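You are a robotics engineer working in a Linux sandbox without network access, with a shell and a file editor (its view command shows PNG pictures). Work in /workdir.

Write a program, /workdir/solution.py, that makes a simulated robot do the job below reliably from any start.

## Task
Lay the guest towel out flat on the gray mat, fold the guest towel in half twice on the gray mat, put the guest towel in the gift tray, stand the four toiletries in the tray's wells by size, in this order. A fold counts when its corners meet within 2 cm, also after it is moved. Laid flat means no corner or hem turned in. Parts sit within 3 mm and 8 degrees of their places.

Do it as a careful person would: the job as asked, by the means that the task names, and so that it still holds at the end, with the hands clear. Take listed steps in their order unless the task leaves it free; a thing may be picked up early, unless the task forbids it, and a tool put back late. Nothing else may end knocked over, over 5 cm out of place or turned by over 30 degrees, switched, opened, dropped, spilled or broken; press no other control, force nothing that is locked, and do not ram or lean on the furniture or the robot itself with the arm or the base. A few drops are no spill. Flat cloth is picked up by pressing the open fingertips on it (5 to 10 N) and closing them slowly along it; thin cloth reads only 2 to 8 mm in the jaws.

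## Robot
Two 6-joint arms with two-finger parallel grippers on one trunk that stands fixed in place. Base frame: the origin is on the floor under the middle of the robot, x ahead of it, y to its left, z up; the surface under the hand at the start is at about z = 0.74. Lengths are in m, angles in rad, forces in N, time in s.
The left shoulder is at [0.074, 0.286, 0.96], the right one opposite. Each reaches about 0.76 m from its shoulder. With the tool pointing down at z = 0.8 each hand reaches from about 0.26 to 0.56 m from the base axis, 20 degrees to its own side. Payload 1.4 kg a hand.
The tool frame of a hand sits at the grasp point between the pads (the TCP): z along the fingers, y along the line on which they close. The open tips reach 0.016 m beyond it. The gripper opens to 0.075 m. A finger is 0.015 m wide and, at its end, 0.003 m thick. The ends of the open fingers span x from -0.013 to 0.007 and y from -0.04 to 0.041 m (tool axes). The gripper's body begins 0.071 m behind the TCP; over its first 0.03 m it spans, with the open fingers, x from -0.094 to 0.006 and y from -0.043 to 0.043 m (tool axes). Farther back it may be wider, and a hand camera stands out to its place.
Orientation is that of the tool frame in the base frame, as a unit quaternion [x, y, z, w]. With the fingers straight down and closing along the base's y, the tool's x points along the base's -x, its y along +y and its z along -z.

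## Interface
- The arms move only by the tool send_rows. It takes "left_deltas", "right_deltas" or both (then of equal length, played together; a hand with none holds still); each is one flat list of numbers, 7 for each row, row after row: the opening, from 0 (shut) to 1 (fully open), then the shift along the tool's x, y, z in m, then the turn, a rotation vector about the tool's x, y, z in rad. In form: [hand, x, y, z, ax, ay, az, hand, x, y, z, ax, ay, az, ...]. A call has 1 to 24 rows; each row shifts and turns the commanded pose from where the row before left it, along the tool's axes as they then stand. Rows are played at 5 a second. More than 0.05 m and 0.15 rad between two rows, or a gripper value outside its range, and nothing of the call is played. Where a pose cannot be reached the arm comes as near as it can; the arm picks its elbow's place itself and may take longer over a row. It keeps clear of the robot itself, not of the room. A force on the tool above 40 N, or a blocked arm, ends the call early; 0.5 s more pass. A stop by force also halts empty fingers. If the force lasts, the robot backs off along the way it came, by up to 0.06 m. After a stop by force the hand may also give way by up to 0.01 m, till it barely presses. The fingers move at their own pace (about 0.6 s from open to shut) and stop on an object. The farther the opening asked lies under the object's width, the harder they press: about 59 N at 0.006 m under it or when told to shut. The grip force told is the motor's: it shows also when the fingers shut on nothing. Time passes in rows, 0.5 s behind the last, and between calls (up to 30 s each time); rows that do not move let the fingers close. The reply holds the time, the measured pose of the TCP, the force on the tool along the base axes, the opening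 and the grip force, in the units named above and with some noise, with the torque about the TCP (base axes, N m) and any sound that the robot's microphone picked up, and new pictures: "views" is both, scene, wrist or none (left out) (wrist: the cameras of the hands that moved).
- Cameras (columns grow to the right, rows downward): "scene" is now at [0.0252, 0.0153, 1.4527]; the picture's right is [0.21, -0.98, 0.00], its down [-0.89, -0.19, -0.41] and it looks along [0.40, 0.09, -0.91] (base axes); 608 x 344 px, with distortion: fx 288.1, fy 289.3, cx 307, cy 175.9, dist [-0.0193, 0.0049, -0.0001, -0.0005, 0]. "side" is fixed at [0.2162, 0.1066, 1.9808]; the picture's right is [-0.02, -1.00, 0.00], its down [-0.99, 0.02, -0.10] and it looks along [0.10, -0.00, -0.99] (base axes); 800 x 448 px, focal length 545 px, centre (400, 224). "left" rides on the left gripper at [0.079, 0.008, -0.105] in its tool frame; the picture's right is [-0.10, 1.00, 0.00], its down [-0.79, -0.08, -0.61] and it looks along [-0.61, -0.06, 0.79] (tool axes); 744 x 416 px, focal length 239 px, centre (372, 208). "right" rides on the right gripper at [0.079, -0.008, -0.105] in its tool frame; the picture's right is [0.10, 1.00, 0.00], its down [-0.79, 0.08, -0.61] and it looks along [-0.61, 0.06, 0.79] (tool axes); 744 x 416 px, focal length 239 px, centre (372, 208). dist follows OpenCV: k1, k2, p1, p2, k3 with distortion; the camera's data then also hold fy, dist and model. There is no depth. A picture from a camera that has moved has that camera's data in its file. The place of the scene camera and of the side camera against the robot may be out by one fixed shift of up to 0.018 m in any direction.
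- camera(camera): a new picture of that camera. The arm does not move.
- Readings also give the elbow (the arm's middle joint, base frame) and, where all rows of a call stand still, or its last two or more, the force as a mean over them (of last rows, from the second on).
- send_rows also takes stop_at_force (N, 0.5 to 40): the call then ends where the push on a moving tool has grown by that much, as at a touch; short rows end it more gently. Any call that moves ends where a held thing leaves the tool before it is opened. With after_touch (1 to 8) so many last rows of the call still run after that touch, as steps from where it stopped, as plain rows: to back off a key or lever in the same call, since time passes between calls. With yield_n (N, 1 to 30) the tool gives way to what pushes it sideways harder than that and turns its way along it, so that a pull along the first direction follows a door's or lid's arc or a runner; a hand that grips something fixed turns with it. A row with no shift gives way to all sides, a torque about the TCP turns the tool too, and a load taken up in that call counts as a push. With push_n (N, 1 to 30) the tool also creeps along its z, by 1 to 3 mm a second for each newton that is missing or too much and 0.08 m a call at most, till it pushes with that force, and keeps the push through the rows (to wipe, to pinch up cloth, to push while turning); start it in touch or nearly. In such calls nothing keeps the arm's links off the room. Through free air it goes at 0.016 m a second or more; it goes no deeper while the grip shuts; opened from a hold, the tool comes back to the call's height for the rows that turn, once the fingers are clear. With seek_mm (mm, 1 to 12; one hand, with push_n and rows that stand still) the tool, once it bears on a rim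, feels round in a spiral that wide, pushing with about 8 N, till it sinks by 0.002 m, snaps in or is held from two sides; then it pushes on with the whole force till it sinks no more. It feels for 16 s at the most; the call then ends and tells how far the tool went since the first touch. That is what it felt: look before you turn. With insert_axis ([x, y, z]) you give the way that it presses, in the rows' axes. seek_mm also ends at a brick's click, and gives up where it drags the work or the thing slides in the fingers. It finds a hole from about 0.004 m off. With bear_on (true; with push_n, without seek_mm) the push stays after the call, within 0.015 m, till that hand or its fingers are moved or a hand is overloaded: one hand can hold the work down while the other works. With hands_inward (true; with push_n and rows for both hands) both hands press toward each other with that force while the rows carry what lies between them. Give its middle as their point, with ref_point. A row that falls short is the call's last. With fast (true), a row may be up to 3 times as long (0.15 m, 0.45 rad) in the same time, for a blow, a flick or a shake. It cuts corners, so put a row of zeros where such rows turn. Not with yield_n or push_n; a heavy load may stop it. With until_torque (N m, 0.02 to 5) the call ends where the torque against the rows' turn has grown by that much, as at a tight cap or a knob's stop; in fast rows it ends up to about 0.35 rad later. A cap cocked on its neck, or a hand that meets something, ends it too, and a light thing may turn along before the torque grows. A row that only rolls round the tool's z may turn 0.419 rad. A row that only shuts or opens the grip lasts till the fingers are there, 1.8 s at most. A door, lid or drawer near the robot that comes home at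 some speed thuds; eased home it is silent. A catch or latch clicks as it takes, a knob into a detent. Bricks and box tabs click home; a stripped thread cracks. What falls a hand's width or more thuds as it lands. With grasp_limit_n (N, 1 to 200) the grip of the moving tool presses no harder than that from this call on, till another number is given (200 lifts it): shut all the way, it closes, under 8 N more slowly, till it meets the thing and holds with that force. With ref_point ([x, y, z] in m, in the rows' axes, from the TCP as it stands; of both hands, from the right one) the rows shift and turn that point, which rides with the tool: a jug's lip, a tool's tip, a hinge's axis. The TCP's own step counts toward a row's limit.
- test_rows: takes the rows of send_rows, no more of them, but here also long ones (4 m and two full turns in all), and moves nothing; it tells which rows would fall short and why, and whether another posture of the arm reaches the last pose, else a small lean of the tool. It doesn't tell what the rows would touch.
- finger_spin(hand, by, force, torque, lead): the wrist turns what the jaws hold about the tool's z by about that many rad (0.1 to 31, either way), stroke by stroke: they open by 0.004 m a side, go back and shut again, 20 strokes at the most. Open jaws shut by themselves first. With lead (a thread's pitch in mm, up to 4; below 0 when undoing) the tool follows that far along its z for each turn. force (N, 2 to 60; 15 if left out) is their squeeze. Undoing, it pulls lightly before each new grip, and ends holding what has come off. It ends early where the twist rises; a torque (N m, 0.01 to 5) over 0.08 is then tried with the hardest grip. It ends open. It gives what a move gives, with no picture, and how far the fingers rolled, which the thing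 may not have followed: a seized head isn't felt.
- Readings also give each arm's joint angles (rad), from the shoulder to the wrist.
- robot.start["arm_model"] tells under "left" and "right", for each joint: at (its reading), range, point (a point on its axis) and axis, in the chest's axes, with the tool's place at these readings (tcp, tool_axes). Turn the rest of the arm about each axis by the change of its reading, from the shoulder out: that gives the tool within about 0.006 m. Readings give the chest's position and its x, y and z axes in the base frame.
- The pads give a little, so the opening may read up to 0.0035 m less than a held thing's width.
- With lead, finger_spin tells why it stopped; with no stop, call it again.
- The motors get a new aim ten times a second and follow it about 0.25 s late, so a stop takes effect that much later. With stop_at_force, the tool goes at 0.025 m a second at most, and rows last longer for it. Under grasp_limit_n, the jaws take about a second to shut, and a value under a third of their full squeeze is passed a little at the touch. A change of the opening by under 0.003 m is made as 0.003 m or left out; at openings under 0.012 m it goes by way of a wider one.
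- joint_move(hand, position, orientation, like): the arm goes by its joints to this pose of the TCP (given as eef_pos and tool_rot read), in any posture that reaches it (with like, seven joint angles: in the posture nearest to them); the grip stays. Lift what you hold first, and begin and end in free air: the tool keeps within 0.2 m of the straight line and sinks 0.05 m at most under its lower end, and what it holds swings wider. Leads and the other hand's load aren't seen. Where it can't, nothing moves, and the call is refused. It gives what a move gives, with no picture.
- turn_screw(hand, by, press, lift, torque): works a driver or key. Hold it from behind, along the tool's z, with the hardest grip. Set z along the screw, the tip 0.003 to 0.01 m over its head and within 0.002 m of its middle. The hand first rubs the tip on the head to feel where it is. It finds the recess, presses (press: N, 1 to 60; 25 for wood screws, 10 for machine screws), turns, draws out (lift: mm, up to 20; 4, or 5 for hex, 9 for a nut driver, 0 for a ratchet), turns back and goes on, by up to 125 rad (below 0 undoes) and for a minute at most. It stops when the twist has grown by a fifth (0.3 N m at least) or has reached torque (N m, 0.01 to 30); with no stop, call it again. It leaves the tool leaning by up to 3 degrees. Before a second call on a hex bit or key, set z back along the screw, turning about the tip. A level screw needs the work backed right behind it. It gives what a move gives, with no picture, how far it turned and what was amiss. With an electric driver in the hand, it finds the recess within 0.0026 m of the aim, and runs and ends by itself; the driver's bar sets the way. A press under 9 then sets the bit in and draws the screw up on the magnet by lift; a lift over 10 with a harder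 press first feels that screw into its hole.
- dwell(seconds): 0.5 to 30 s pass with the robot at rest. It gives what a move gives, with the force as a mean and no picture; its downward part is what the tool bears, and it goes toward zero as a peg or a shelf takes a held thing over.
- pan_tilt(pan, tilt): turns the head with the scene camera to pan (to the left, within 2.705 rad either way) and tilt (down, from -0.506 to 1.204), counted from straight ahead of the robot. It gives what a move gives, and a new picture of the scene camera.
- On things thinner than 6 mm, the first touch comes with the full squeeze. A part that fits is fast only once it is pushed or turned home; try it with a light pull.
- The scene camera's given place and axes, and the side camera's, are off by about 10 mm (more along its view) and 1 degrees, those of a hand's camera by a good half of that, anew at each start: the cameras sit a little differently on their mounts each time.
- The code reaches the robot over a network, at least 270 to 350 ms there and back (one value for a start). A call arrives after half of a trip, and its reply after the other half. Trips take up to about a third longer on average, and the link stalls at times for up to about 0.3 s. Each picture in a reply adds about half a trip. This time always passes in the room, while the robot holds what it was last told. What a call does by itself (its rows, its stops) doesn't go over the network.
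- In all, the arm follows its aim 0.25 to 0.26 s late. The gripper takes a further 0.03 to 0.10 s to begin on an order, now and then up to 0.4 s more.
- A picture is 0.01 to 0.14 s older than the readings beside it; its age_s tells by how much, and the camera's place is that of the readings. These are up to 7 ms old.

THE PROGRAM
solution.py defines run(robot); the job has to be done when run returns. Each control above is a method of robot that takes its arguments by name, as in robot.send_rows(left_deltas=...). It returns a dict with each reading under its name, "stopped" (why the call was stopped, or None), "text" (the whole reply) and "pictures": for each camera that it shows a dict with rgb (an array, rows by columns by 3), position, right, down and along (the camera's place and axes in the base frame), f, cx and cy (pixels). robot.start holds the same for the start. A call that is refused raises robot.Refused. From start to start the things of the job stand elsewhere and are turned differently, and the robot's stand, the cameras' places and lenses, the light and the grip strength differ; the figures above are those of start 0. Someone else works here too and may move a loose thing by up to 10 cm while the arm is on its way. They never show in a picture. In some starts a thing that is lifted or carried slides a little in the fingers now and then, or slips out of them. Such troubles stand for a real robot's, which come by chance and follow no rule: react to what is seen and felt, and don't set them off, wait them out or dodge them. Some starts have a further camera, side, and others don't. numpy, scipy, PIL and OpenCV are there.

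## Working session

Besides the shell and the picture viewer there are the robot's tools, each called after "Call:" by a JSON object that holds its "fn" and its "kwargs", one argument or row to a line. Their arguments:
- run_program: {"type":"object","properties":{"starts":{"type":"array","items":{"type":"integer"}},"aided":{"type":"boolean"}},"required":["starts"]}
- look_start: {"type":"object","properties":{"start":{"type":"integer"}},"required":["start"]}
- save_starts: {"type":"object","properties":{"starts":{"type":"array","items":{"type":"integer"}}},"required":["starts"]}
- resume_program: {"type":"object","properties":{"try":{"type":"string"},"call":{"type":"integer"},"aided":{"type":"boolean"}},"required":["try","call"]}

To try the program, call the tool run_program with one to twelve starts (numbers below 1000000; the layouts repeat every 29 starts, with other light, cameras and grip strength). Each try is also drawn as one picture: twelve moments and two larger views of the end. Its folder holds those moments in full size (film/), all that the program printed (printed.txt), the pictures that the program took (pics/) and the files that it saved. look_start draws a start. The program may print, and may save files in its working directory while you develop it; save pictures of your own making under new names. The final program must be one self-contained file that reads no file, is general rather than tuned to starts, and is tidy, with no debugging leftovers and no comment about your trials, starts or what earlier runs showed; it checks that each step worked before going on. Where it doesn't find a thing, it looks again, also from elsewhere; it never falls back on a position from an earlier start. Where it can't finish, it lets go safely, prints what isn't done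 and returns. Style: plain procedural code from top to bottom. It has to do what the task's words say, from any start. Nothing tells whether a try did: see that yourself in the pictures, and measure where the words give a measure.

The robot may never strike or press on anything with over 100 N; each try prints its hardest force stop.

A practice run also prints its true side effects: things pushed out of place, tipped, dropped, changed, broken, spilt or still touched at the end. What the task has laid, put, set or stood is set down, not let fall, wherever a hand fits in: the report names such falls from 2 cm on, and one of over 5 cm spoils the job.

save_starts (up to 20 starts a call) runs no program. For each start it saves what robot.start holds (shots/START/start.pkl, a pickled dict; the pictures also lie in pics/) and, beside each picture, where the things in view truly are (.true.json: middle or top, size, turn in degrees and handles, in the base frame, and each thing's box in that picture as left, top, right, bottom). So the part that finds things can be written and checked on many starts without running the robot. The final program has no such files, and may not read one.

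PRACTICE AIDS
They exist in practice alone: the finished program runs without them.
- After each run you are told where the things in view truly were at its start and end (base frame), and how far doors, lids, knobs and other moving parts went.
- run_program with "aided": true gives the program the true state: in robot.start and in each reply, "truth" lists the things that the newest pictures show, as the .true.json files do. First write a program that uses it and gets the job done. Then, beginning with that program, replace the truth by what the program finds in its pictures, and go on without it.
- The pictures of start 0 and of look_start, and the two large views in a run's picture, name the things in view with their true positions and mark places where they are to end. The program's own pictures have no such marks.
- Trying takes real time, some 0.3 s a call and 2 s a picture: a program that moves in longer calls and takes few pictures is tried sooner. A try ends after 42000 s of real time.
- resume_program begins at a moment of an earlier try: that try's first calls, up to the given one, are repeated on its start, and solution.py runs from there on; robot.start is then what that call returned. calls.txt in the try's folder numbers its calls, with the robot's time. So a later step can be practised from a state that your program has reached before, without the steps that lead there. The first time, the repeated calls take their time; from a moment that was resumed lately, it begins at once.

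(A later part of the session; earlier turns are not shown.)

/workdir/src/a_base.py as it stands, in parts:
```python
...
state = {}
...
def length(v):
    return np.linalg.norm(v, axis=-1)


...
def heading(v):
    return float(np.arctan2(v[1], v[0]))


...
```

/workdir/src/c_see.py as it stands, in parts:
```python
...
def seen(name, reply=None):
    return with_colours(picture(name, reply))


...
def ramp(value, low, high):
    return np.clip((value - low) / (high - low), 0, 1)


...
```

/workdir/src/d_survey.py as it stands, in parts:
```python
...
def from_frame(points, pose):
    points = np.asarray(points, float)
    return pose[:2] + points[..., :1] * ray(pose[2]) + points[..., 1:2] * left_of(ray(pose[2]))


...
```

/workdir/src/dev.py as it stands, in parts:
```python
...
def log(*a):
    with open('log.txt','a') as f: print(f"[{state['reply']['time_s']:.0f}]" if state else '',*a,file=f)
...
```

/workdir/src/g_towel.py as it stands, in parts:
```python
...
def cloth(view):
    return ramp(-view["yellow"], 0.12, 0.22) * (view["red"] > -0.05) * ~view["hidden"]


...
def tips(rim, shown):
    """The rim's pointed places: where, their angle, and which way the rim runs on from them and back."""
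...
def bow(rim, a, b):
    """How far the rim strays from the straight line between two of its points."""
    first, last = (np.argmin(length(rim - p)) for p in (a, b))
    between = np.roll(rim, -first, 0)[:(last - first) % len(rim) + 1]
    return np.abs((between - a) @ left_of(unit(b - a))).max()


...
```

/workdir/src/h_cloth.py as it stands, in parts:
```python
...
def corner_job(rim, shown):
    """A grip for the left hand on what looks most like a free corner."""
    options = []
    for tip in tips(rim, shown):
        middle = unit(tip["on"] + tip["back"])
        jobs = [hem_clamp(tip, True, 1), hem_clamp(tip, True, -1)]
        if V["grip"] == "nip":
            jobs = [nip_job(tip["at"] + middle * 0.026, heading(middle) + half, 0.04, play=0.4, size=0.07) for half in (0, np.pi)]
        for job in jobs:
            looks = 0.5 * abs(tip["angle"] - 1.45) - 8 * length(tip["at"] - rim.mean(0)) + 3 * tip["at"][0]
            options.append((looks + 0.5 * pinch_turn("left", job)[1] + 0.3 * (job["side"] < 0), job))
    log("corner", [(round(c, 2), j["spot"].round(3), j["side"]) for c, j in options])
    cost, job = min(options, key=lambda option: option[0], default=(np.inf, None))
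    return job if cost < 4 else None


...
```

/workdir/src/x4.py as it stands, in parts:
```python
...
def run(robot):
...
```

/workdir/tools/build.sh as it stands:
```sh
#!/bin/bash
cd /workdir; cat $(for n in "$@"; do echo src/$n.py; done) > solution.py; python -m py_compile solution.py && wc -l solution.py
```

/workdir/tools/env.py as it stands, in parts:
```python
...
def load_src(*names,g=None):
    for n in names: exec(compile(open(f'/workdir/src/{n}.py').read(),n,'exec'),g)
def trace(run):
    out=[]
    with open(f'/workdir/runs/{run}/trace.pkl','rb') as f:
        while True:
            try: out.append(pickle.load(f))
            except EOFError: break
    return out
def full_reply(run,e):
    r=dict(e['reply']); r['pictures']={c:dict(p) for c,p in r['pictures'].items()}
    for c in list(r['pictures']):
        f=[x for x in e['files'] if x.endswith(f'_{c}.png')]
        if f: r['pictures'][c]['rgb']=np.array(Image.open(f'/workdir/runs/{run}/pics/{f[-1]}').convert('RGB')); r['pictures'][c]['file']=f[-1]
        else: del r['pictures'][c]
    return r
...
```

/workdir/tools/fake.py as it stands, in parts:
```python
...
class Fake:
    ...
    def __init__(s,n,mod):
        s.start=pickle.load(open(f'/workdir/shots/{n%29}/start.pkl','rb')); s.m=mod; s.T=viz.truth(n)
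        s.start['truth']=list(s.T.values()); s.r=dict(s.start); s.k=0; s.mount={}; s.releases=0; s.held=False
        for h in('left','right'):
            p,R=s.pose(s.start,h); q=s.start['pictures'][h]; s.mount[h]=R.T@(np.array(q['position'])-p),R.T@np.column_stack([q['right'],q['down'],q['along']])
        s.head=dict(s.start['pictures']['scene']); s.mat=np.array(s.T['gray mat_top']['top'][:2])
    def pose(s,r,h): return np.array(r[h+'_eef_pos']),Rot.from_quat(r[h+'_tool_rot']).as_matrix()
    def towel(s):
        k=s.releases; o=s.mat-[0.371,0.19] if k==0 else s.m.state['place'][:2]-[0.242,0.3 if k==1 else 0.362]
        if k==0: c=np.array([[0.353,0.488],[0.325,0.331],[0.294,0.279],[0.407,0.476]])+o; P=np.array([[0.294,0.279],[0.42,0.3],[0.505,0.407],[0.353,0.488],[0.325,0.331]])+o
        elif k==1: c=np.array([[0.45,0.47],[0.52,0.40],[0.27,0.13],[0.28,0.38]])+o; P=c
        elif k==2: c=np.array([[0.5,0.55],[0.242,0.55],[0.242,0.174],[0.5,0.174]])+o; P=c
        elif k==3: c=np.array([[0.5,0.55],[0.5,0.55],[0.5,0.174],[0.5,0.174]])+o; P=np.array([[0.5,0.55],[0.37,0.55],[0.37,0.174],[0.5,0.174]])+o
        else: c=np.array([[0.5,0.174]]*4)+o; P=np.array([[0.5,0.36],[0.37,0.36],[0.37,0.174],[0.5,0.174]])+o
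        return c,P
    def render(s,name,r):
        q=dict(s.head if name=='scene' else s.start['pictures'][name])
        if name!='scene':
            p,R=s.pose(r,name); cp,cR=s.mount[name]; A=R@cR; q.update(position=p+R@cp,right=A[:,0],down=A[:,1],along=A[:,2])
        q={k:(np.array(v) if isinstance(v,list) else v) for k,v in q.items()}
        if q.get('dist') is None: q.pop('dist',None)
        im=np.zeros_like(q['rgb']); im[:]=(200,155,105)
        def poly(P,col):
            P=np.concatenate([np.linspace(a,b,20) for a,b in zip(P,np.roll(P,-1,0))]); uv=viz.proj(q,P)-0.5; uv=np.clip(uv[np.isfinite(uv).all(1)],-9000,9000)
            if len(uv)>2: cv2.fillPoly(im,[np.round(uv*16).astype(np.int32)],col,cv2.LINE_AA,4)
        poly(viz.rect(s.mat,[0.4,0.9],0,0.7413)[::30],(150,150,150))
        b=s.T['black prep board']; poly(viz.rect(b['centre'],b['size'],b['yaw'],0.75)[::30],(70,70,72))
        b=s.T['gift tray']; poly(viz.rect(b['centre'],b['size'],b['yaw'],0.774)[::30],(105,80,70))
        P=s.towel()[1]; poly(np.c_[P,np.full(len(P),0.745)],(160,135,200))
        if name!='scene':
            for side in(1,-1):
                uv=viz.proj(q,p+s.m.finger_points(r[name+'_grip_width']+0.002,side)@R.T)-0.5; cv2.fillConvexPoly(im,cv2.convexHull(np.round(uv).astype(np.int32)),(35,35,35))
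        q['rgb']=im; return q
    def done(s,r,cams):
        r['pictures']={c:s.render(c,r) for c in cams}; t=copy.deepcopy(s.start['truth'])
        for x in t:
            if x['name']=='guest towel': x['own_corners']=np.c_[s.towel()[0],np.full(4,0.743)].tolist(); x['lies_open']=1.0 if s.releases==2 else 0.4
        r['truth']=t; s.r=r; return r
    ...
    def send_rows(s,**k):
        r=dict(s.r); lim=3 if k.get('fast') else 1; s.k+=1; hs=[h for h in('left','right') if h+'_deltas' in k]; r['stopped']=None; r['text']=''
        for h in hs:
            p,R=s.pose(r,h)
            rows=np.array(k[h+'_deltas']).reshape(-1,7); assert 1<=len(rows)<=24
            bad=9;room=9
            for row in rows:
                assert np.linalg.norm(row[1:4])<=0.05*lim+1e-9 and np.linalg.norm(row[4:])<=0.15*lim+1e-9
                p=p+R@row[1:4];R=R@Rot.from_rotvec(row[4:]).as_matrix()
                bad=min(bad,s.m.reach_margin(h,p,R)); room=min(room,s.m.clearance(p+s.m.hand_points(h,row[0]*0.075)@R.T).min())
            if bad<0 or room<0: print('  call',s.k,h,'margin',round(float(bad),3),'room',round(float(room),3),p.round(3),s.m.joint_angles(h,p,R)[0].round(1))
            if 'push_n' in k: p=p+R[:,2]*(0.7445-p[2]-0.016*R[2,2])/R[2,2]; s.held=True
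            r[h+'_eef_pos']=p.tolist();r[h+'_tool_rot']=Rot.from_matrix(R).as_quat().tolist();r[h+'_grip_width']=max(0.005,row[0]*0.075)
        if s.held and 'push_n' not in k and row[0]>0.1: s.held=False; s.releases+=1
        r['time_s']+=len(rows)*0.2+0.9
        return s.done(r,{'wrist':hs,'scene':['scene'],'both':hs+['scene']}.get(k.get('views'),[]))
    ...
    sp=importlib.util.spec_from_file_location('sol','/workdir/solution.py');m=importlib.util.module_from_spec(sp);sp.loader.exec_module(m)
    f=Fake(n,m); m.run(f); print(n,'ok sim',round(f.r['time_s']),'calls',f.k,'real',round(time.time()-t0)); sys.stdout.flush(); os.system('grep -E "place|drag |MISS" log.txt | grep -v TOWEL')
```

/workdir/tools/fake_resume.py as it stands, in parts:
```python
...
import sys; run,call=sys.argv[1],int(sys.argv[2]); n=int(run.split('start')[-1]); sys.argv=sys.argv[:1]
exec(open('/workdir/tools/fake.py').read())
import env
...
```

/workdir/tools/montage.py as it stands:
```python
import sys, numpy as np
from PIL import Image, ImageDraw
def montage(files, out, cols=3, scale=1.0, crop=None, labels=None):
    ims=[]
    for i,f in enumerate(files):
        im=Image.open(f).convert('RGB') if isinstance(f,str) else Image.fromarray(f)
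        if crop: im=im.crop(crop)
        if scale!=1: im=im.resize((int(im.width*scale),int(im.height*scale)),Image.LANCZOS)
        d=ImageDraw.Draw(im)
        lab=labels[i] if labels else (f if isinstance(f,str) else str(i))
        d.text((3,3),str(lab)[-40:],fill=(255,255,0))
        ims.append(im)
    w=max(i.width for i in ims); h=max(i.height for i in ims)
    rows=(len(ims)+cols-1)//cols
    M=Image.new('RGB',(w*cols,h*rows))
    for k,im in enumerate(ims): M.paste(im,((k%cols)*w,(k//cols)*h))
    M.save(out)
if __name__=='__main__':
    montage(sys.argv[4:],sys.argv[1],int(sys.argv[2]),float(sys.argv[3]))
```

```bash
cd /workdir; python - <<'E'
s=open('tools/fake.py').read()
a=s.index('    def towel(s):'); b=s.index('    def render')
new='''    def towel(s):
        k=s.releases; m=s.m; f=lambda P:m.from_frame(np.array(P),m.state['place'])
        if k==0 and not s.held:
            e=pickle.load(open('/workdir/tmp/rims.pkl','rb'))[0]; o=s.mat-[0.371,0.19]; return e[4][:,:2]+o,e[2][::3]+o
        if k==0: P=f([[0.02,0.22],[0.02,-0.15],[0.1,-0.13],[0.15,-0.2],[0.17,-0.03]]); return P[:4],P
        if k==1: P=f([[0,0.188],[0,-0.188],[0.258,-0.188],[0.258,0.188]])
        elif k==2: P=f([[0.02,0.188],[0.02,-0.188],[0.15,-0.188],[0.15,0.188]])
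        else: P=f([[0.035,0.095],[0.035,-0.095],[0.165,-0.095],[0.165,0.095]])
        return P,P
'''
s=s[:a]+new+s[b:]
s=s.replace("1.0 if s.releases==2","1.0 if s.releases==1").replace('grep -E "place|drag |MISS" log.txt','grep -E "${PAT:-MISS}" log.txt')
s=s.replace("if s.held and 'push_n' not in k and row[0]>0.1: s.held=False; s.releases+=1","if s.held and 'push_n' not in k and row[0]>0.1 and all(r[h+'_grip_width']>0.01 for h in('left','right')) and s.shut: s.held=False; s.releases+=1\n        s.shut=any(r[h+'_grip_width']<0.01 for h in('left','right'))")
s=s.replace("s.held=False\n        for h","s.held=False; s.shut=False\n        for h")
open('tools/fake.py','w').write(s)
E
tools/build.sh a_base b_move c_see d_survey e_tray f_hand g_towel h_cloth i_fold dev x5; PAT='^\[' python tools/fake.py 0 2>&1 | grep -v TOWEL | sed 's/np.float64//g; s/array//g' | cut -c1-300
```

```text
1371 solution.py
0 ok sim 139 calls 53 real 7
[0] {'grip': 'clamp', 'H': 0.47, 'yaw': -1.2, 'down': 0.33, 'attempts': 3, 'off1': 0.0, 'off2': 0.0, 'jaw1': 0.04, 'jaw2': 0.06}
[11] survey True [ 0.3721  0.1908 -0.0002] [ 0.4014 -0.1082  4.7131] {'name': 'gift tray', 'centre': [0.401, -0.11, 0.762], 'size': [0.254, 0.24, 0.024], 'yaw': -90.0, 'tilt': 0, 'foot_top_z': [0.75, 0.774], 'box': [437, 130, 556, 240]}
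[11] place [((0.04), (0.241)), ((0.02), (0.251)), ((0.05), (0.261)), ((0.11), (0.271)), ((0.18), (0.281)), ((0.25), (0.291)), ((0.27), (0.301)), ((0.34), (0.311))]
[11] place [ 0.255   0.2508 -0.0002]
[11] uneven [11.2878 11.9964  1.9557  3.2947  0.    ]
[11] corner [((0.23), ([0.344, 0.277]), 1), ((0.84), ([0.344, 0.277]), -1), ((1.01), ([0.416, 0.329]), 1), ((1.31), ([0.416, 0.329]), -1), ((0.78), ([0.48 , 0.403]), 1), ((1.0), ([0.48 , 0.403]), -1), ((10.43), ([0.443, 0.464]), 1), ((0.72), ([0.443, 0.464]), -1), ((0.24), ([0.371, 0.479]), 1), ((0.
[14] drift {'left': ([0.001 , 0.0025])} {'left': ([-0.6107,  0.    ])}
[18] down {'left': (([0.0003, 0.0004, 0.0044]), ([-0.6107,  0.0532,  0.0001]))}
[22] closed {'left': (([0.0003, 0.0004, 0.0033]), 0.005)}
[32] second [0.2761 0.0988] 1.29 0.36 False 1.0 0.57
[32] second [0.4061 0.0508] 0.77 0.426 False 0.95 3.66
[32] second [0.2781 0.4688] 0.62 0.012 False 0.99 12.42
[35] drift {'right': ([-0.0005,  0.0035])} {'right': ([1.5153, 0.    ])}
[39] down {'right': (([0.0006, 0.    , 0.0035]), ([ 1.5153, -0.0532,  0.    ]))}
[43] closed {'right': (([0.0006, 0.    , 0.0024]), 0.005)}
[43] spread 0.34400000000000003 0.045 {'left': ((0.0), (0.108)), 'right': ((0.24), (0.4189046670763105))} {'left': (-1.570974159360147), 'right': (1.5706184942296462)}
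[59] uneven [0.7077 0.6774 0.459  0.2146 0.    ]
[59] FLAT
[62] drift {'left': ([-0.0015,  0.0025]), 'right': ([-0.001,  0.004])} {'left': ([1.5681, 0.    ]), 'right': ([1.5681, 0.15  ])}
[66] down {'left': (([ 0.    , -0.    ,  0.0051]), ([ 1.5681, -0.    ,  0.    ])), 'right': (([0.    , 0.0013, 0.0035]), ([1.5681, 0.    , 0.15  ]))}
[68] closed {'left': (([ 0.    , -0.    ,  0.0051]), 0.005), 'right': (([0.    , 0.0013, 0.0035]), 0.005)}
[83] uneven [0.7384 0.5573 0.4711 0.3115 0.    ] [[0.2747 0.4361]
[83] side 1 [((0.3043936459145719), (0.08)), ((0.4303388807822075), (0.4))]
[86] drift {'left': ([ 0.0035, -0.0035])} {'left': ([-0.0017,  0.    ])}
[90] down {'left': (([ 0.    , -0.    ,  0.0053]), ([-0.0017, -0.    ,  0.0001]))}
[92] closed {'left': (([ 0.    , -0.    ,  0.0053]), 0.005)}
[107] uneven [0.7567 0.7104 0.4608 0.2199 0.    ] [[0.2873 0.3401]
[110] drift {'left': ([0.003 , 0.0055])} {'left': ([-0.0082,  0.1   ])}
[114] down {'left': (([ 0.0025,  0.0041, -0.001 ]), ([-0.0082,  0.1732,  0.1001]))}
[119] closed {'left': (([ 0.0025,  0.0041, -0.0021]), 0.005)}
[139] tray [[-0.4558 -0.111 ]
```

```bash
cd /workdir; cat > tmp/t3.py <<'E'
import sys; sys.path.insert(0,'/workdir/tools')
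from env import *
load_src('a_base','b_move','c_see','d_survey','e_tray','f_hand','g_towel',g=globals())
for run,n,rim,shown,c,op,*rest in pickle.load(open('/workdir/tmp/rims.pkl','rb')):
    if n>8: continue
    m=rim.mean(0); out=[]
    for t in tips(rim,shown):
        d=length(c[:,:2]-t['at']); nm='ABCD'[d.argmin()] if d.min()<0.025 else '-'
        k=t['index']; st=bow(rim,t['at'],rim[(k+25)%len(rim)]),bow(rim,rim[(k-25)%len(rim)],t['at'])
        out.append(f"{nm}{((t['at']-m)*100).round().astype(int).tolist()} r{length(t['at']-m)*100:.1f} a{t['angle']:.2f} on{heading(t['on']):.1f}"+(f" d{((c[2,:2]-t['at'])*1000).round()}" if nm=='C' else ''))
    print(run[4:],' | '.join(out))
E
python tmp/t3.py
```

```text
start0 C[-9, -11] r13.9 a1.57 on-0.6 d[-6.  4.] | -[-5, -13] r14.3 a2.15 on0.5 | -[4, -8] r8.9 a2.24 on1.4 | -[12, 2] r12.2 a1.72 on2.3 | -[12, 3] r12.4 a1.72 on2.5 | -[5, 12] r12.8 a1.62 on-2.4 | A[-5, 11] r12.5 a0.86 on-1.3
start0 -[-5, -13] r14.3 a2.13 on0.5 | -[5, -8] r8.8 a2.19 on1.4 | -[12, 3] r12.5 a1.62 on2.5 | -[5, 12] r12.8 a1.58 on-2.4 | A[-5, 11] r12.5 a0.90 on-1.4 | C[-9, -11] r13.9 a1.57 on-0.6 d[-6.  4.]
start100 -[-5, -13] r14.2 a2.22 on0.5 | -[-5, -13] r14.2 a2.22 on0.5 | -[4, -8] r8.7 a2.21 on1.4 | -[12, 2] r12.0 a1.70 on2.4 | -[5, 12] r12.9 a1.71 on-2.5 | A[-5, 11] r12.3 a1.04 on-1.4 | C[-9, -11] r13.8 a1.61 on-0.7 d[-1.  1.]
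start100 -[-5, -13] r14.2 a2.15 on0.5 | -[4, -8] r8.7 a2.21 on1.4 | -[12, 2] r12.1 a1.70 on2.3 | -[5, 12] r12.9 a1.68 on-2.6 | A[-5, 11] r12.3 a1.00 on-1.4 | C[-9, -11] r13.8 a1.57 on-0.6 d[-1.  1.]
start117 -[-5, -13] r14.1 a2.15 on0.5 | -[5, -7] r8.5 a2.28 on1.4 | -[12, 3] r12.3 a1.70 on2.3 | -[5, 12] r12.6 a1.71 on-2.5 | A[-5, 12] r12.5 a1.04 on-1.4 | C[-9, -10] r13.7 a1.61 on-0.6 d[0. 5.]
start117 -[-5, -13] r14.1 a2.15 on0.5 | -[5, -7] r8.5 a2.28 on1.4 | -[12, 4] r12.5 a1.71 on2.4 | -[5, 12] r12.6 a1.75 on-2.5 | A[-5, 11] r12.4 a1.04 on-1.4 | C[-9, -10] r13.7 a1.61 on-0.6 d[0. 5.]
start151 C[-9, -11] r13.9 a1.53 on-0.6 d[-4.  1.] | -[-5, -13] r14.3 a2.10 on0.5 | -[-5, -13] r14.3 a2.10 on0.5 | -[5, -7] r8.7 a2.28 on1.4 | -[12, 3] r12.3 a1.66 on2.4 | -[6, 12] r13.1 a1.57 on-2.5 | A[-5, 11] r12.4 a0.97 on-1.5
start151 C[-9, -11] r13.9 a1.55 on-0.5 d[-4.  1.] | -[-5, -13] r14.3 a2.10 on0.5 | -[-5, -13] r14.3 a2.10 on0.5 | -[5, -7] r8.7 a2.28 on1.4 | -[12, 3] r12.3 a1.66 on2.4 | -[6, 12] r13.1 a1.57 on-2.5 | -[6, 12] r13.1 a1.57 on-2.5 | A[-5, 11] r12.4 a0.98 on-1.4
start189 -[-5, -13] r14.5 a2.18 on0.5 | -[12, 3] r12.3 a1.62 on2.4 | -[12, 3] r12.3 a1.62 on2.4 | -[5, 12] r13.3 a1.53 on-2.5 | A[-5, 11] r12.4 a0.91 on-1.3 | C[-9, -11] r14.1 a1.61 on-0.6 d[-3.  5.]
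start189 -[-5, -13] r14.5 a2.21 on0.5 | -[12, 3] r12.1 a1.62 on2.4 | -[5, 12] r13.3 a1.57 on-2.5 | A[-5, 11] r12.4 a0.97 on-1.4 | C[-9, -11] r14.1 a1.61 on-0.6 d[-3.  5.]
start219 -[-5, -13] r14.1 a2.16 on0.5 | -[12, 3] r12.3 a1.71 on2.3 | -[12, 3] r12.4 a1.71 on2.4 | -[6, 11] r12.7 a1.69 on-2.5 | A[-5, 11] r12.4 a1.04 on-1.4 | C[-9, -10] r13.7 a1.57 on-0.6 d[-4.  0.]
start219 -[-5, -13] r14.2 a2.19 on0.5 | -[12, 3] r12.5 a1.71 on2.5 | -[5, 12] r12.7 a1.65 on-2.4 | A[-5, 11] r12.4 a0.97 on-1.4 | -[-7, 2] r7.8 a2.29 on-1.5 | C[-9, -10] r13.8 a1.57 on-0.6 d[-4.  0.]
start257 -[-5, -13] r14.3 a2.22 on0.5 | -[4, -8] r8.7 a2.20 on1.4 | -[12, 2] r12.1 a1.73 on2.4 | -[5, 12] r13.0 a1.59 on-2.4 | A[-5, 11] r12.5 a0.93 on-1.4 | C[-9, -11] r13.8 a1.61 on-0.6 d[-4.  4.]
start257 -[-5, -13] r14.3 a2.22 on0.5 | -[4, -8] r8.7 a2.26 on1.4 | -[4, -8] r8.7 a2.26 on1.4 | -[12, 2] r12.1 a1.72 on2.4 | -[12, 3] r12.3 a1.72 on2.5 | -[5, 12] r12.9 a1.61 on-2.4 | A[-5, 11] r12.4 a0.98 on-1.4 | C[-9, -11] r13.8 a1.61 on-0.6 d[-4.  4.]
start269 -[-5, -14] r14.4 a2.15 on0.5 | -[5, -8] r8.8 a2.18 on1.4 | -[12, 2] r12.2 a1.70 on2.2 | -[5, 12] r13.2 a1.55 on-2.4 | A[-5, 11] r12.5 a0.94 on-1.4 | C[-9, -11] r14.2 a1.57 on-0.6 d[-2.  5.]
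start269 C[-9, -11] r14.2 a1.59 on-0.6 d[-2.  5.] | -[-5, -14] r14.5 a2.13 on0.5 | -[4, -8] r9.0 a2.25 on1.4 | -[12, 2] r12.3 a1.70 on2.2 | -[5, 12] r13.1 a1.61 on-2.4 | A[-5, 11] r12.5 a0.93 on-1.3
start31 C[-9, -10] r13.7 a1.59 on-0.6 d[-2.  2.] | -[-5, -13] r14.2 a2.13 on0.5 | -[4, -8] r8.8 a2.28 on1.4 | -[12, 3] r12.2 a1.67 on2.4 | -[6, 12] r13.0 a1.57 on-2.4 | A[-5, 11] r12.4 a0.97 on-1.4
start31 C[-9, -11] r13.8 a1.57 on-0.6 d[-2.  2.] | -[-5, -13] r14.3 a2.15 on0.5 | -[12, 3] r12.4 a1.67 on2.5 | -[6, 12] r12.9 a1.61 on-2.5 | A[-5, 11] r12.4 a0.96 on-1.4
start312 -[-4, -13] r13.2 a2.13 on0.5 | -[6, -7] r9.0 a2.20 on1.5 | D[6, 11] r12.8 a1.02 on-2.9 | A[-4, 12] r12.3 a0.97 on-1.4 | C[-7, -10] r12.6 a1.61 on-0.6 d[-1.  6.]
start312 C[-7, -10] r12.5 a1.59 on-0.6 d[-1.  6.] | -[-4, -13] r13.2 a2.09 on0.5 | -[6, -7] r8.9 a2.20 on1.5 | D[6, 11] r12.4 a1.29 on-2.9 | A[-4, 12] r12.4 a0.95 on-1.4
start329 -[-6, -13] r14.5 a2.18 on0.5 | -[4, -8] r8.9 a2.28 on1.3 | -[12, 3] r12.3 a1.71 on2.4 | -[5, 12] r12.9 a1.65 on-2.4 | A[-5, 11] r12.5 a0.97 on-1.3 | C[-9, -11] r14.0 a1.66 on-0.6 d[-2.  9.]
start329 -[-5, -13] r14.5 a2.18 on0.5 | -[5, -7] r8.8 a2.26 on1.4 | -[12, 3] r12.5 a1.71 on2.5 | -[5, 12] r13.0 a1.61 on-2.4 | A[-5, 11] r12.4 a0.93 on-1.3 | C[-9, -11] r14.0 a1.66 on-0.6 d[-2.  9.]
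start62 -[-5, -13] r14.4 a2.21 on0.5 | -[4, -8] r8.7 a2.25 on1.4 | -[12, 3] r12.3 a1.71 on2.4 | -[5, 12] r12.9 a1.68 on-2.5 | A[-5, 11] r12.4 a0.90 on-1.3 | C[-9, -11] r14.0 a1.61 on-0.6 d[-2.  0.]
start62 -[-5, -13] r14.3 a2.21 on0.5 | -[5, -7] r8.6 a2.23 on1.4 | -[12, 3] r12.4 a1.71 on2.4 | -[5, 12] r13.0 a1.63 on-2.4 | A[-5, 11] r12.4 a0.97 on-1.4 | C[-9, -11] r13.9 a1.63 on-0.6 d[-2.  0.]
```

```bash
cd /workdir; sed -i 's/looks = 0.5 \* abs(tip\["angle"\] - 1.45)/looks = 0.8 * abs(tip["angle"] - 1.57)/; s/looks + 0.5 \* pinch_turn("left", job)\[1\]/looks + 0.3 * pinch_turn("left", job)[1]/; s/return job if cost < 4 else None/return job if cost < 1.5 else None/' src/h_cloth.py
cat > tmp/t4.py <<'E'
import sys; sys.path.insert(0,'/workdir/tools')
from env import *
load_src('a_base','b_move','c_see','d_survey','e_tray','f_hand','g_towel',g=globals())
ims=[]
for run,ns in(('008_start312',(8,21,47)),('008_start151',(8,52)),('008_start329',(8,))):
    tr=trace(run); state.update(tr[-1]['st'])
    for n in ns:
        v=seen('scene',full_reply(run,tr[n])); crop=lambda a:np.ascontiguousarray(a[40:260,100:400])
        ims+=[crop(v['rgb']),crop(np.dstack([np.clip(-v['yellow']*600+60,0,255)]*3).astype(np.uint8)),crop(np.dstack([cloth(v)*255]*3).astype(np.uint8))]
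        m=cloth(v)>0.5; print(run,v['cast'],np.percentile(v['yellow'][m],[5,50,95]),np.percentile(v['red'][m],[5,50,95]),np.percentile(v['rgb'][m],[50,95],axis=0))
montage(ims,'tmp/a.png',6)
E
python tmp/t4.py
```

```text
008_start312 (np.float32(-0.05110309), np.float32(-0.014500964)) [-0.405  -0.3063 -0.1886] [0.0766 0.1312 0.1476] [[192. 177. 252.]
 [219. 204. 255.]]
008_start312 (np.float32(-0.05110309), np.float32(-0.014500964)) [-0.3625 -0.2755 -0.203 ] [0.0959 0.1309 0.1417] [[204. 188. 255.]
 [217. 202. 255.]]
008_start312 (np.float32(-0.05110309), np.float32(-0.014500964)) [-0.3407 -0.2553 -0.1935] [0.1096 0.131  0.1401] [[208. 192. 255.]
 [222. 205. 255.]]
008_start151 (np.float32(0.05558799), np.float32(0.011715561)) [-0.3992 -0.3507 -0.2105] [0.0714 0.1247 0.141 ] [[177. 147. 208.]
 [206. 177. 229.]]
008_start151 (np.float32(0.05558799), np.float32(0.011715561)) [-0.3655 -0.3442 -0.2721] [0.104  0.1291 0.1358] [[190. 157. 222.]
 [203. 169. 231.]]
008_start329 (np.float32(-0.0031716116), np.float32(0.032093793)) [-0.4326 -0.3955 -0.2236] [0.0731 0.1381 0.1529] [[133. 116. 166.]
 [155. 139. 189.]]
```

View /workdir/tmp/a.png

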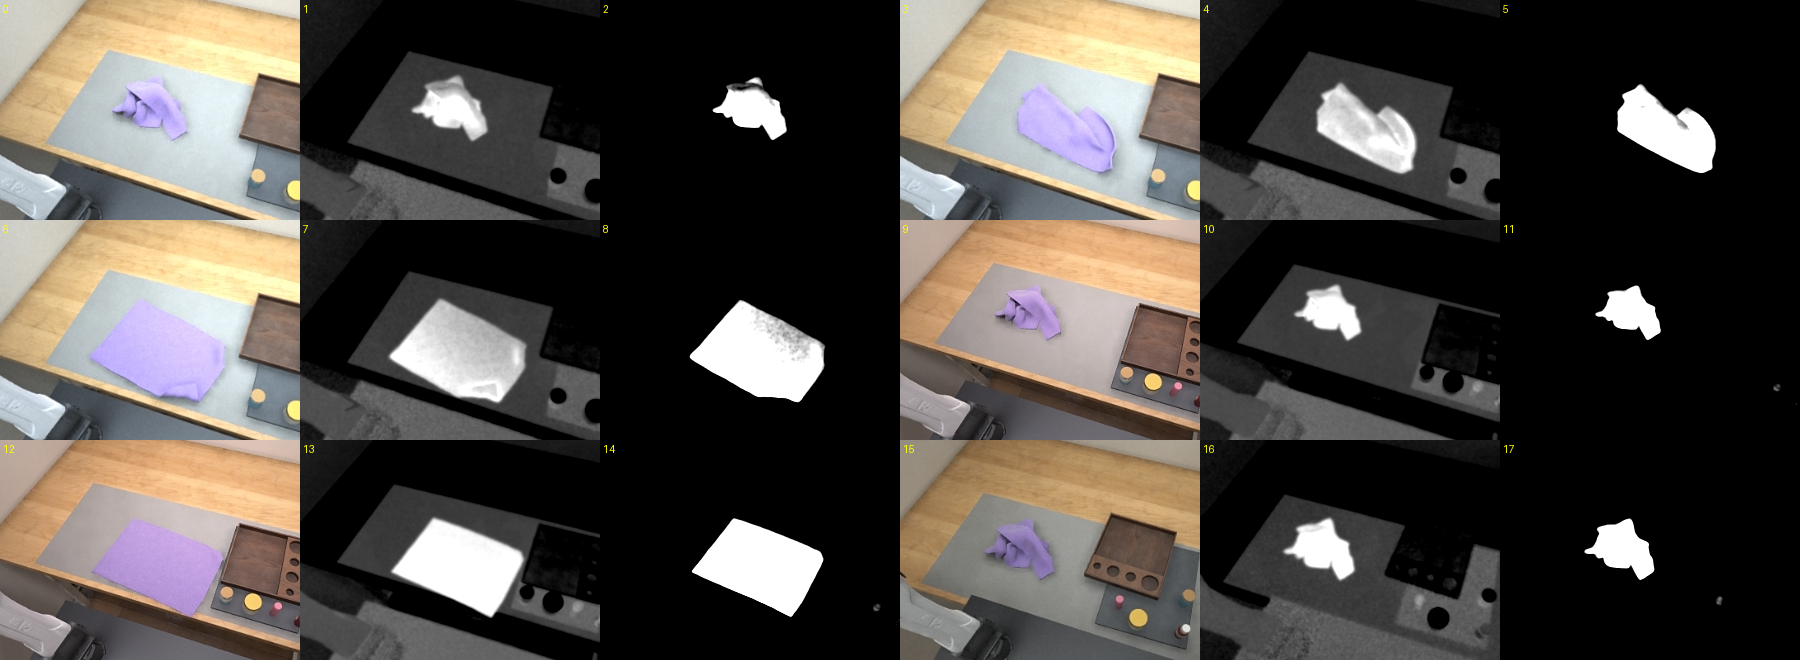

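```bash
cd /workdir; python - <<'E'
s=open('src/g_towel.py').read()
s=s.replace('''    return ramp(-view["yellow"], 0.12, 0.22) * (view["red"] > -0.05) * ~view["hidden"]
''','''    glare = (view["rgb"][..., 2] > 245) * (view["yellow"] < -0.04)
    return ramp(np.maximum(-view["yellow"], 2.6 * view["red"] * glare), 0.12, 0.22) * (view["red"] > -0.05) * ~view["hidden"]
''')
open('src/g_towel.py','w').write(s)
E
python tmp/t4.py >/dev/null; tools/build.sh a_base b_move c_see d_survey e_tray f_hand g_towel h_cloth i_fold dev x5
(PAT='MISS|spread|side|place \[ ' python tools/fake.py $(seq 0 14) > tmp/f1.txt 2>&1 & PAT='MISS|spread|side|place \[ ' python tools/fake.py $(seq 15 28) > tmp/f2.txt 2>&1; wait); cat tmp/f1.txt tmp/f2.txt | sed -E 's/np.float64//g; s/array//g; s/([0-9]\.[0-9]{3})[0-9]+/\1/g; s/[()]//g' | cut -c1-170
```

```text
1372 solution.py
0 ok sim 139 calls 53 real 9
[11] place [ 0.255   0.250 -0.000]
[43] spread 0.344 0.045 {'left': 0.0, 0.108, 'right': 0.24, 0.418} {'left': -1.570, 'right': 1.570}
[83] side 1 [0.304, 0.08, 0.430, 0.4]
1 ok sim 137 calls 53 real 9
[11] place [ 0.255  0.361  -0.000]
[43] spread 0.338 0.045 {'left': 0.0, 0.144, 'right': 0.67, 0.668} {'left': -1.571, 'right': 1.569}
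[81] side 1 [0.108, 0.0, 0.220, 0.08]
2 ok sim 138 calls 53 real 10
[11] place [ 0.255  0.330 -0.001 ]
[42] spread 0.341 0.045 {'left': -0.08, 0.148, 'right': 0.490, 0.605} {'left': -1.571, 'right': 1.569}
[81] side 1 [0.276, 0.16, 0.408, 0.24]
3 ok sim 137 calls 53 real 13
[11] place [ 0.255   0.311  -0.000]
[42] spread 0.341 0.045 {'left': 0.0, 0.108, 'right': 0.440, 0.549} {'left': -1.570, 'right': 1.570}
[81] side 1 [0.276, 0.16, 0.412, 0.32]
  call 52 left margin 0.999 room -0.0 [0.383 0.087 0.853] [0.4 0.4 2.  0.4 1.2 0.5]
4 ok sim 136 calls 53 real 8
[11] place [ 0.255  0.340 -0.000]
[43] spread 0.339 0.045 {'left': -0.08, 0.148, 'right': 0.619, 0.639} {'left': -1.571, 'right': 1.569}
[81] side -1 [0.284, 0.24, 0.174, 0.08]
5 ok sim 138 calls 53 real 8
[42] spread 0.339 0.045 {'left': 0.0, 0.144, 'right': 0.590, 0.655} {'left': -1.570, 'right': 1.571}
[81] side 1 [0.220, 0.08, 0.376, 0.32]
6 ok sim 138 calls 53 real 12
[11] place [ 0.291  0.290 -0.000]
[42] spread 0.339 0.045 {'left': -0.08, 0.184, 'right': 0.470, 0.595} {'left': -1.571, 'right': 1.570}
[82] side 1 [0.378, 0.16, 0.533, 0.4]
7 ok sim 139 calls 53 real 10
[43] spread 0.344 0.045 {'left': 0.0, 0.108, 'right': 0.16, 0.409} {'left': -1.570, 'right': 1.570}
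[82] side 1 [0.304, 0.08, 0.430, 0.4]
8 ok sim 138 calls 53 real 13
[11] place [ 0.255   0.340 -0.000]
[42] spread 0.340 0.045 {'left': -0.08, 0.148, 'right': 0.539, 0.629} {'left': -1.571, 'right': 1.570}
[81] side 1 [0.144, 0.0, 0.256, 0.08]
9 ok sim 139 calls 53 real 14
[11] place [ 0.255   0.250 -0.000]
[43] spread 0.342 0.045 {'left': 0.0, 0.108, 'right': 0.24, 0.418} {'left': -1.571, 'right': 1.570}
[83] side 1 [0.304, 0.08, 0.430, 0.4]
10 ok sim 139 calls 53 real 15
[11] place [ 0.255  0.41   -0.000]
[43] spread 0.337 0.045 {'left': 0.0, 0.180, 'right': 0.709, 0.794} {'left': -1.571, 'right': 1.569}
[84] side -1 [0.334, 0.4, 0.284, 0.24]
11 ok sim 139 calls 53 real 12
[11] place [ 0.291  0.300 -0.001]
[42] spread 0.341 0.045 {'left': -0.08, 0.184, 'right': 0.520, 0.620} {'left': -1.571, 'right': 1.569}
[82] side 1 [0.378, 0.16, 0.533, 0.4]
  call 16 right margin -0.001 room 0.007 [0.294 0.233 0.757] [ 1.2  1.4  0.5  0.9  1.6 -0.4]
  call 52 left margin 0.896 room -0.0 [0.302 0.028 0.853] [ 1.1  0.3  2.1  0.4  2.  -0.5]
12 ok sim 137 calls 53 real 11
[11] place [ 0.255  0.360 -0.000]
[42] spread 0.338 0.045 {'left': 0.0, 0.144, 'right': 0.67, 0.668} {'left': -1.571, 'right': 1.570}
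[81] side 1 [0.147, 0.08, 0.224, 0.16]
  call 52 left margin 1.071 room -0.0 [ 0.306 -0.023  0.853] [ 1.1  0.4  1.9  0.4  1.9 -0.6]
13 ok sim 138 calls 53 real 12
[43] spread 0.342 0.045 {'left': 0.0, 0.108, 'right': 0.389, 0.524} {'left': -1.570, 'right': 1.571}
[82] side 1 [0.220, 0.08, 0.335, 0.24]
14 ok sim 137 calls 53 real 13
[11] place [ 0.255   0.340 -0.000]
[42] spread 0.339 0.045 {'left': -0.08, 0.148, 'right': 0.540, 0.630} {'left': -1.571, 'right': 1.570}
[81] side 1 [0.216, 0.0, 0.372, 0.24]
  call 17 right margin 0.126 room -0.002 [0.335 0.264 0.756] [ 1.1  1.3  0.7  0.5  1.6 -0.2]
  call 26 right margin -0.022 room 0.007 [0.418 0.225 0.757] [ 0.9  1.5  0.2  0.8  1.3 -0.5]
15 ok sim 139 calls 53 real 9
[11] place [ 0.291  0.390 -0.001]
[43] spread 0.332 0.045 {'left': 0.0, 0.216, 'right': 0.680, 0.834} {'left': -1.572, 'right': 1.569}
[83] side 1 [0.256, 0.08, 0.404, 0.16]
  call 46 left margin 0.479 room -0.001 [0.349 0.307 0.755] [-0.3  0.4  2.5 -0.2  1.1 -0.1]
16 ok sim 138 calls 53 real 9
[11] place [ 0.255  0.250 -0.000]
[43] spread 0.344 0.045 {'left': 0.0, 0.108, 'right': 0.16, 0.409} {'left': -1.571, 'right': 1.570}
[82] side -1 [0.719, 0.72, 0.569, 0.480]
17 ok sim 139 calls 53 real 12
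[11] place [ 0.291  0.291  -0.000]
[43] spread 0.341 0.045 {'left': -0.08, 0.184, 'right': 0.360, 0.573} {'left': -1.571, 'right': 1.570}
[82] side 1 [0.384, 0.24, 0.52, 0.32]
  call 26 right margin -0.031 room 0.007 [0.42  0.225 0.757] [ 0.9  1.5  0.2  0.8  1.3 -0.5]
18 ok sim 137 calls 53 real 13
[11] place [ 0.291  0.389 -0.001]
[43] spread 0.335 0.045 {'left': 0.0, 0.216, 'right': 0.629, 0.809} {'left': -1.572, 'right': 1.569}
[82] side -1 [0.476, 0.56, 0.390, 0.32]
19 ok sim 138 calls 53 real 9
[11] place [ 0.291  0.310 -0.001 ]
[42] spread 0.337 0.045 {'left': 0.0, 0.180, 'right': 0.570, 0.645} {'left': -1.571, 'right': 1.569}
[82] side 1 [0.344, 0.16, 0.480, 0.24]
20 ok sim 138 calls 53 real 12
[11] place [ 0.291  0.290 -0.000]
[42] spread 0.340 0.045 {'left': -0.08, 0.184, 'right': 0.360, 0.573} {'left': -1.571, 'right': 1.570}
[82] side 1 [0.378, 0.16, 0.533, 0.4]
  call 26 right margin -0.025 room 0.001 [0.419 0.235 0.757] [ 0.9  1.5  0.2  0.7  1.2 -0.5]
21 ok sim 140 calls 53 real 14
[11] place [ 0.291  0.400 -0.001]
[43] spread 0.333 0.045 {'left': -0.08, 0.256, 'right': 0.840, 0.894} {'left': -1.572, 'right': 1.569}
[83] side 1 [0.252, 0.0, 0.256, -0.08]
22 ok sim 139 calls 53 real 13
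[43] spread 0.344 0.045 {'left': 0.0, 0.108, 'right': 0.24, 0.449} {'left': -1.570, 'right': 1.571}
[82] side 1 [0.480, 0.24, 0.668, 0.56]
23 ok sim 138 calls 53 real 14
[43] spread 0.342 0.045 {'left': 0.0, 0.108, 'right': 0.389, 0.524} {'left': -1.570, 'right': 1.571}
[82] side 1 [0.220, 0.08, 0.335, 0.24]
24 ok sim 139 calls 53 real 14
[11] place [ 0.255   0.400 -0.000]
[43] spread 0.333 0.045 {'left': 0.0, 0.180, 'right': 0.549, 0.749} {'left': -1.571, 'right': 1.570}
[83] side 1 [0.144, 0.0, 0.252, 0.0]
  call 16 right margin -0.026 room 0.005 [0.295 0.284 0.756] [ 1.2  1.5  0.4  0.7  1.5 -0.4]
  call 26 right margin -0.02 room 0.007 [0.382 0.246 0.757] [ 1.   1.5  0.2  0.8  1.2 -0.5]
25 ok sim 138 calls 53 real 11
[11] place [ 0.255  0.410 -0.001 ]
[43] spread 0.334 0.045 {'left': 0.0, 0.180, 'right': 0.789, 0.822} {'left': -1.571, 'right': 1.569}
[84] side -1 [0.408, 0.24, 0.276, 0.16]
26 ok sim 138 calls 53 real 12
[43] spread 0.340 0.045 {'left': 0.0, 0.108, 'right': 0.440, 0.549} {'left': -1.570, 'right': 1.571}
[81] side 1 [0.310, 0.16, 0.448, 0.32]
27 ok sim 137 calls 53 real 12
[11] place [ 0.255   0.339 -0.000]
[42] spread 0.338 0.045 {'left': -0.08, 0.148, 'right': 0.539, 0.629} {'left': -1.571, 'right': 1.570}
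[81] side 1 [0.216, 0.0, 0.372, 0.24]
28 ok sim 137 calls 53 real 13
[11] place [ 0.255  0.39   -0.000]
[43] spread 0.335 0.045 {'left': -0.08, 0.184, 'right': 0.740, 0.763} {'left': -1.571, 'right': 1.570}
[82] side -1 [0.307, 0.4, 0.284, 0.24]
```

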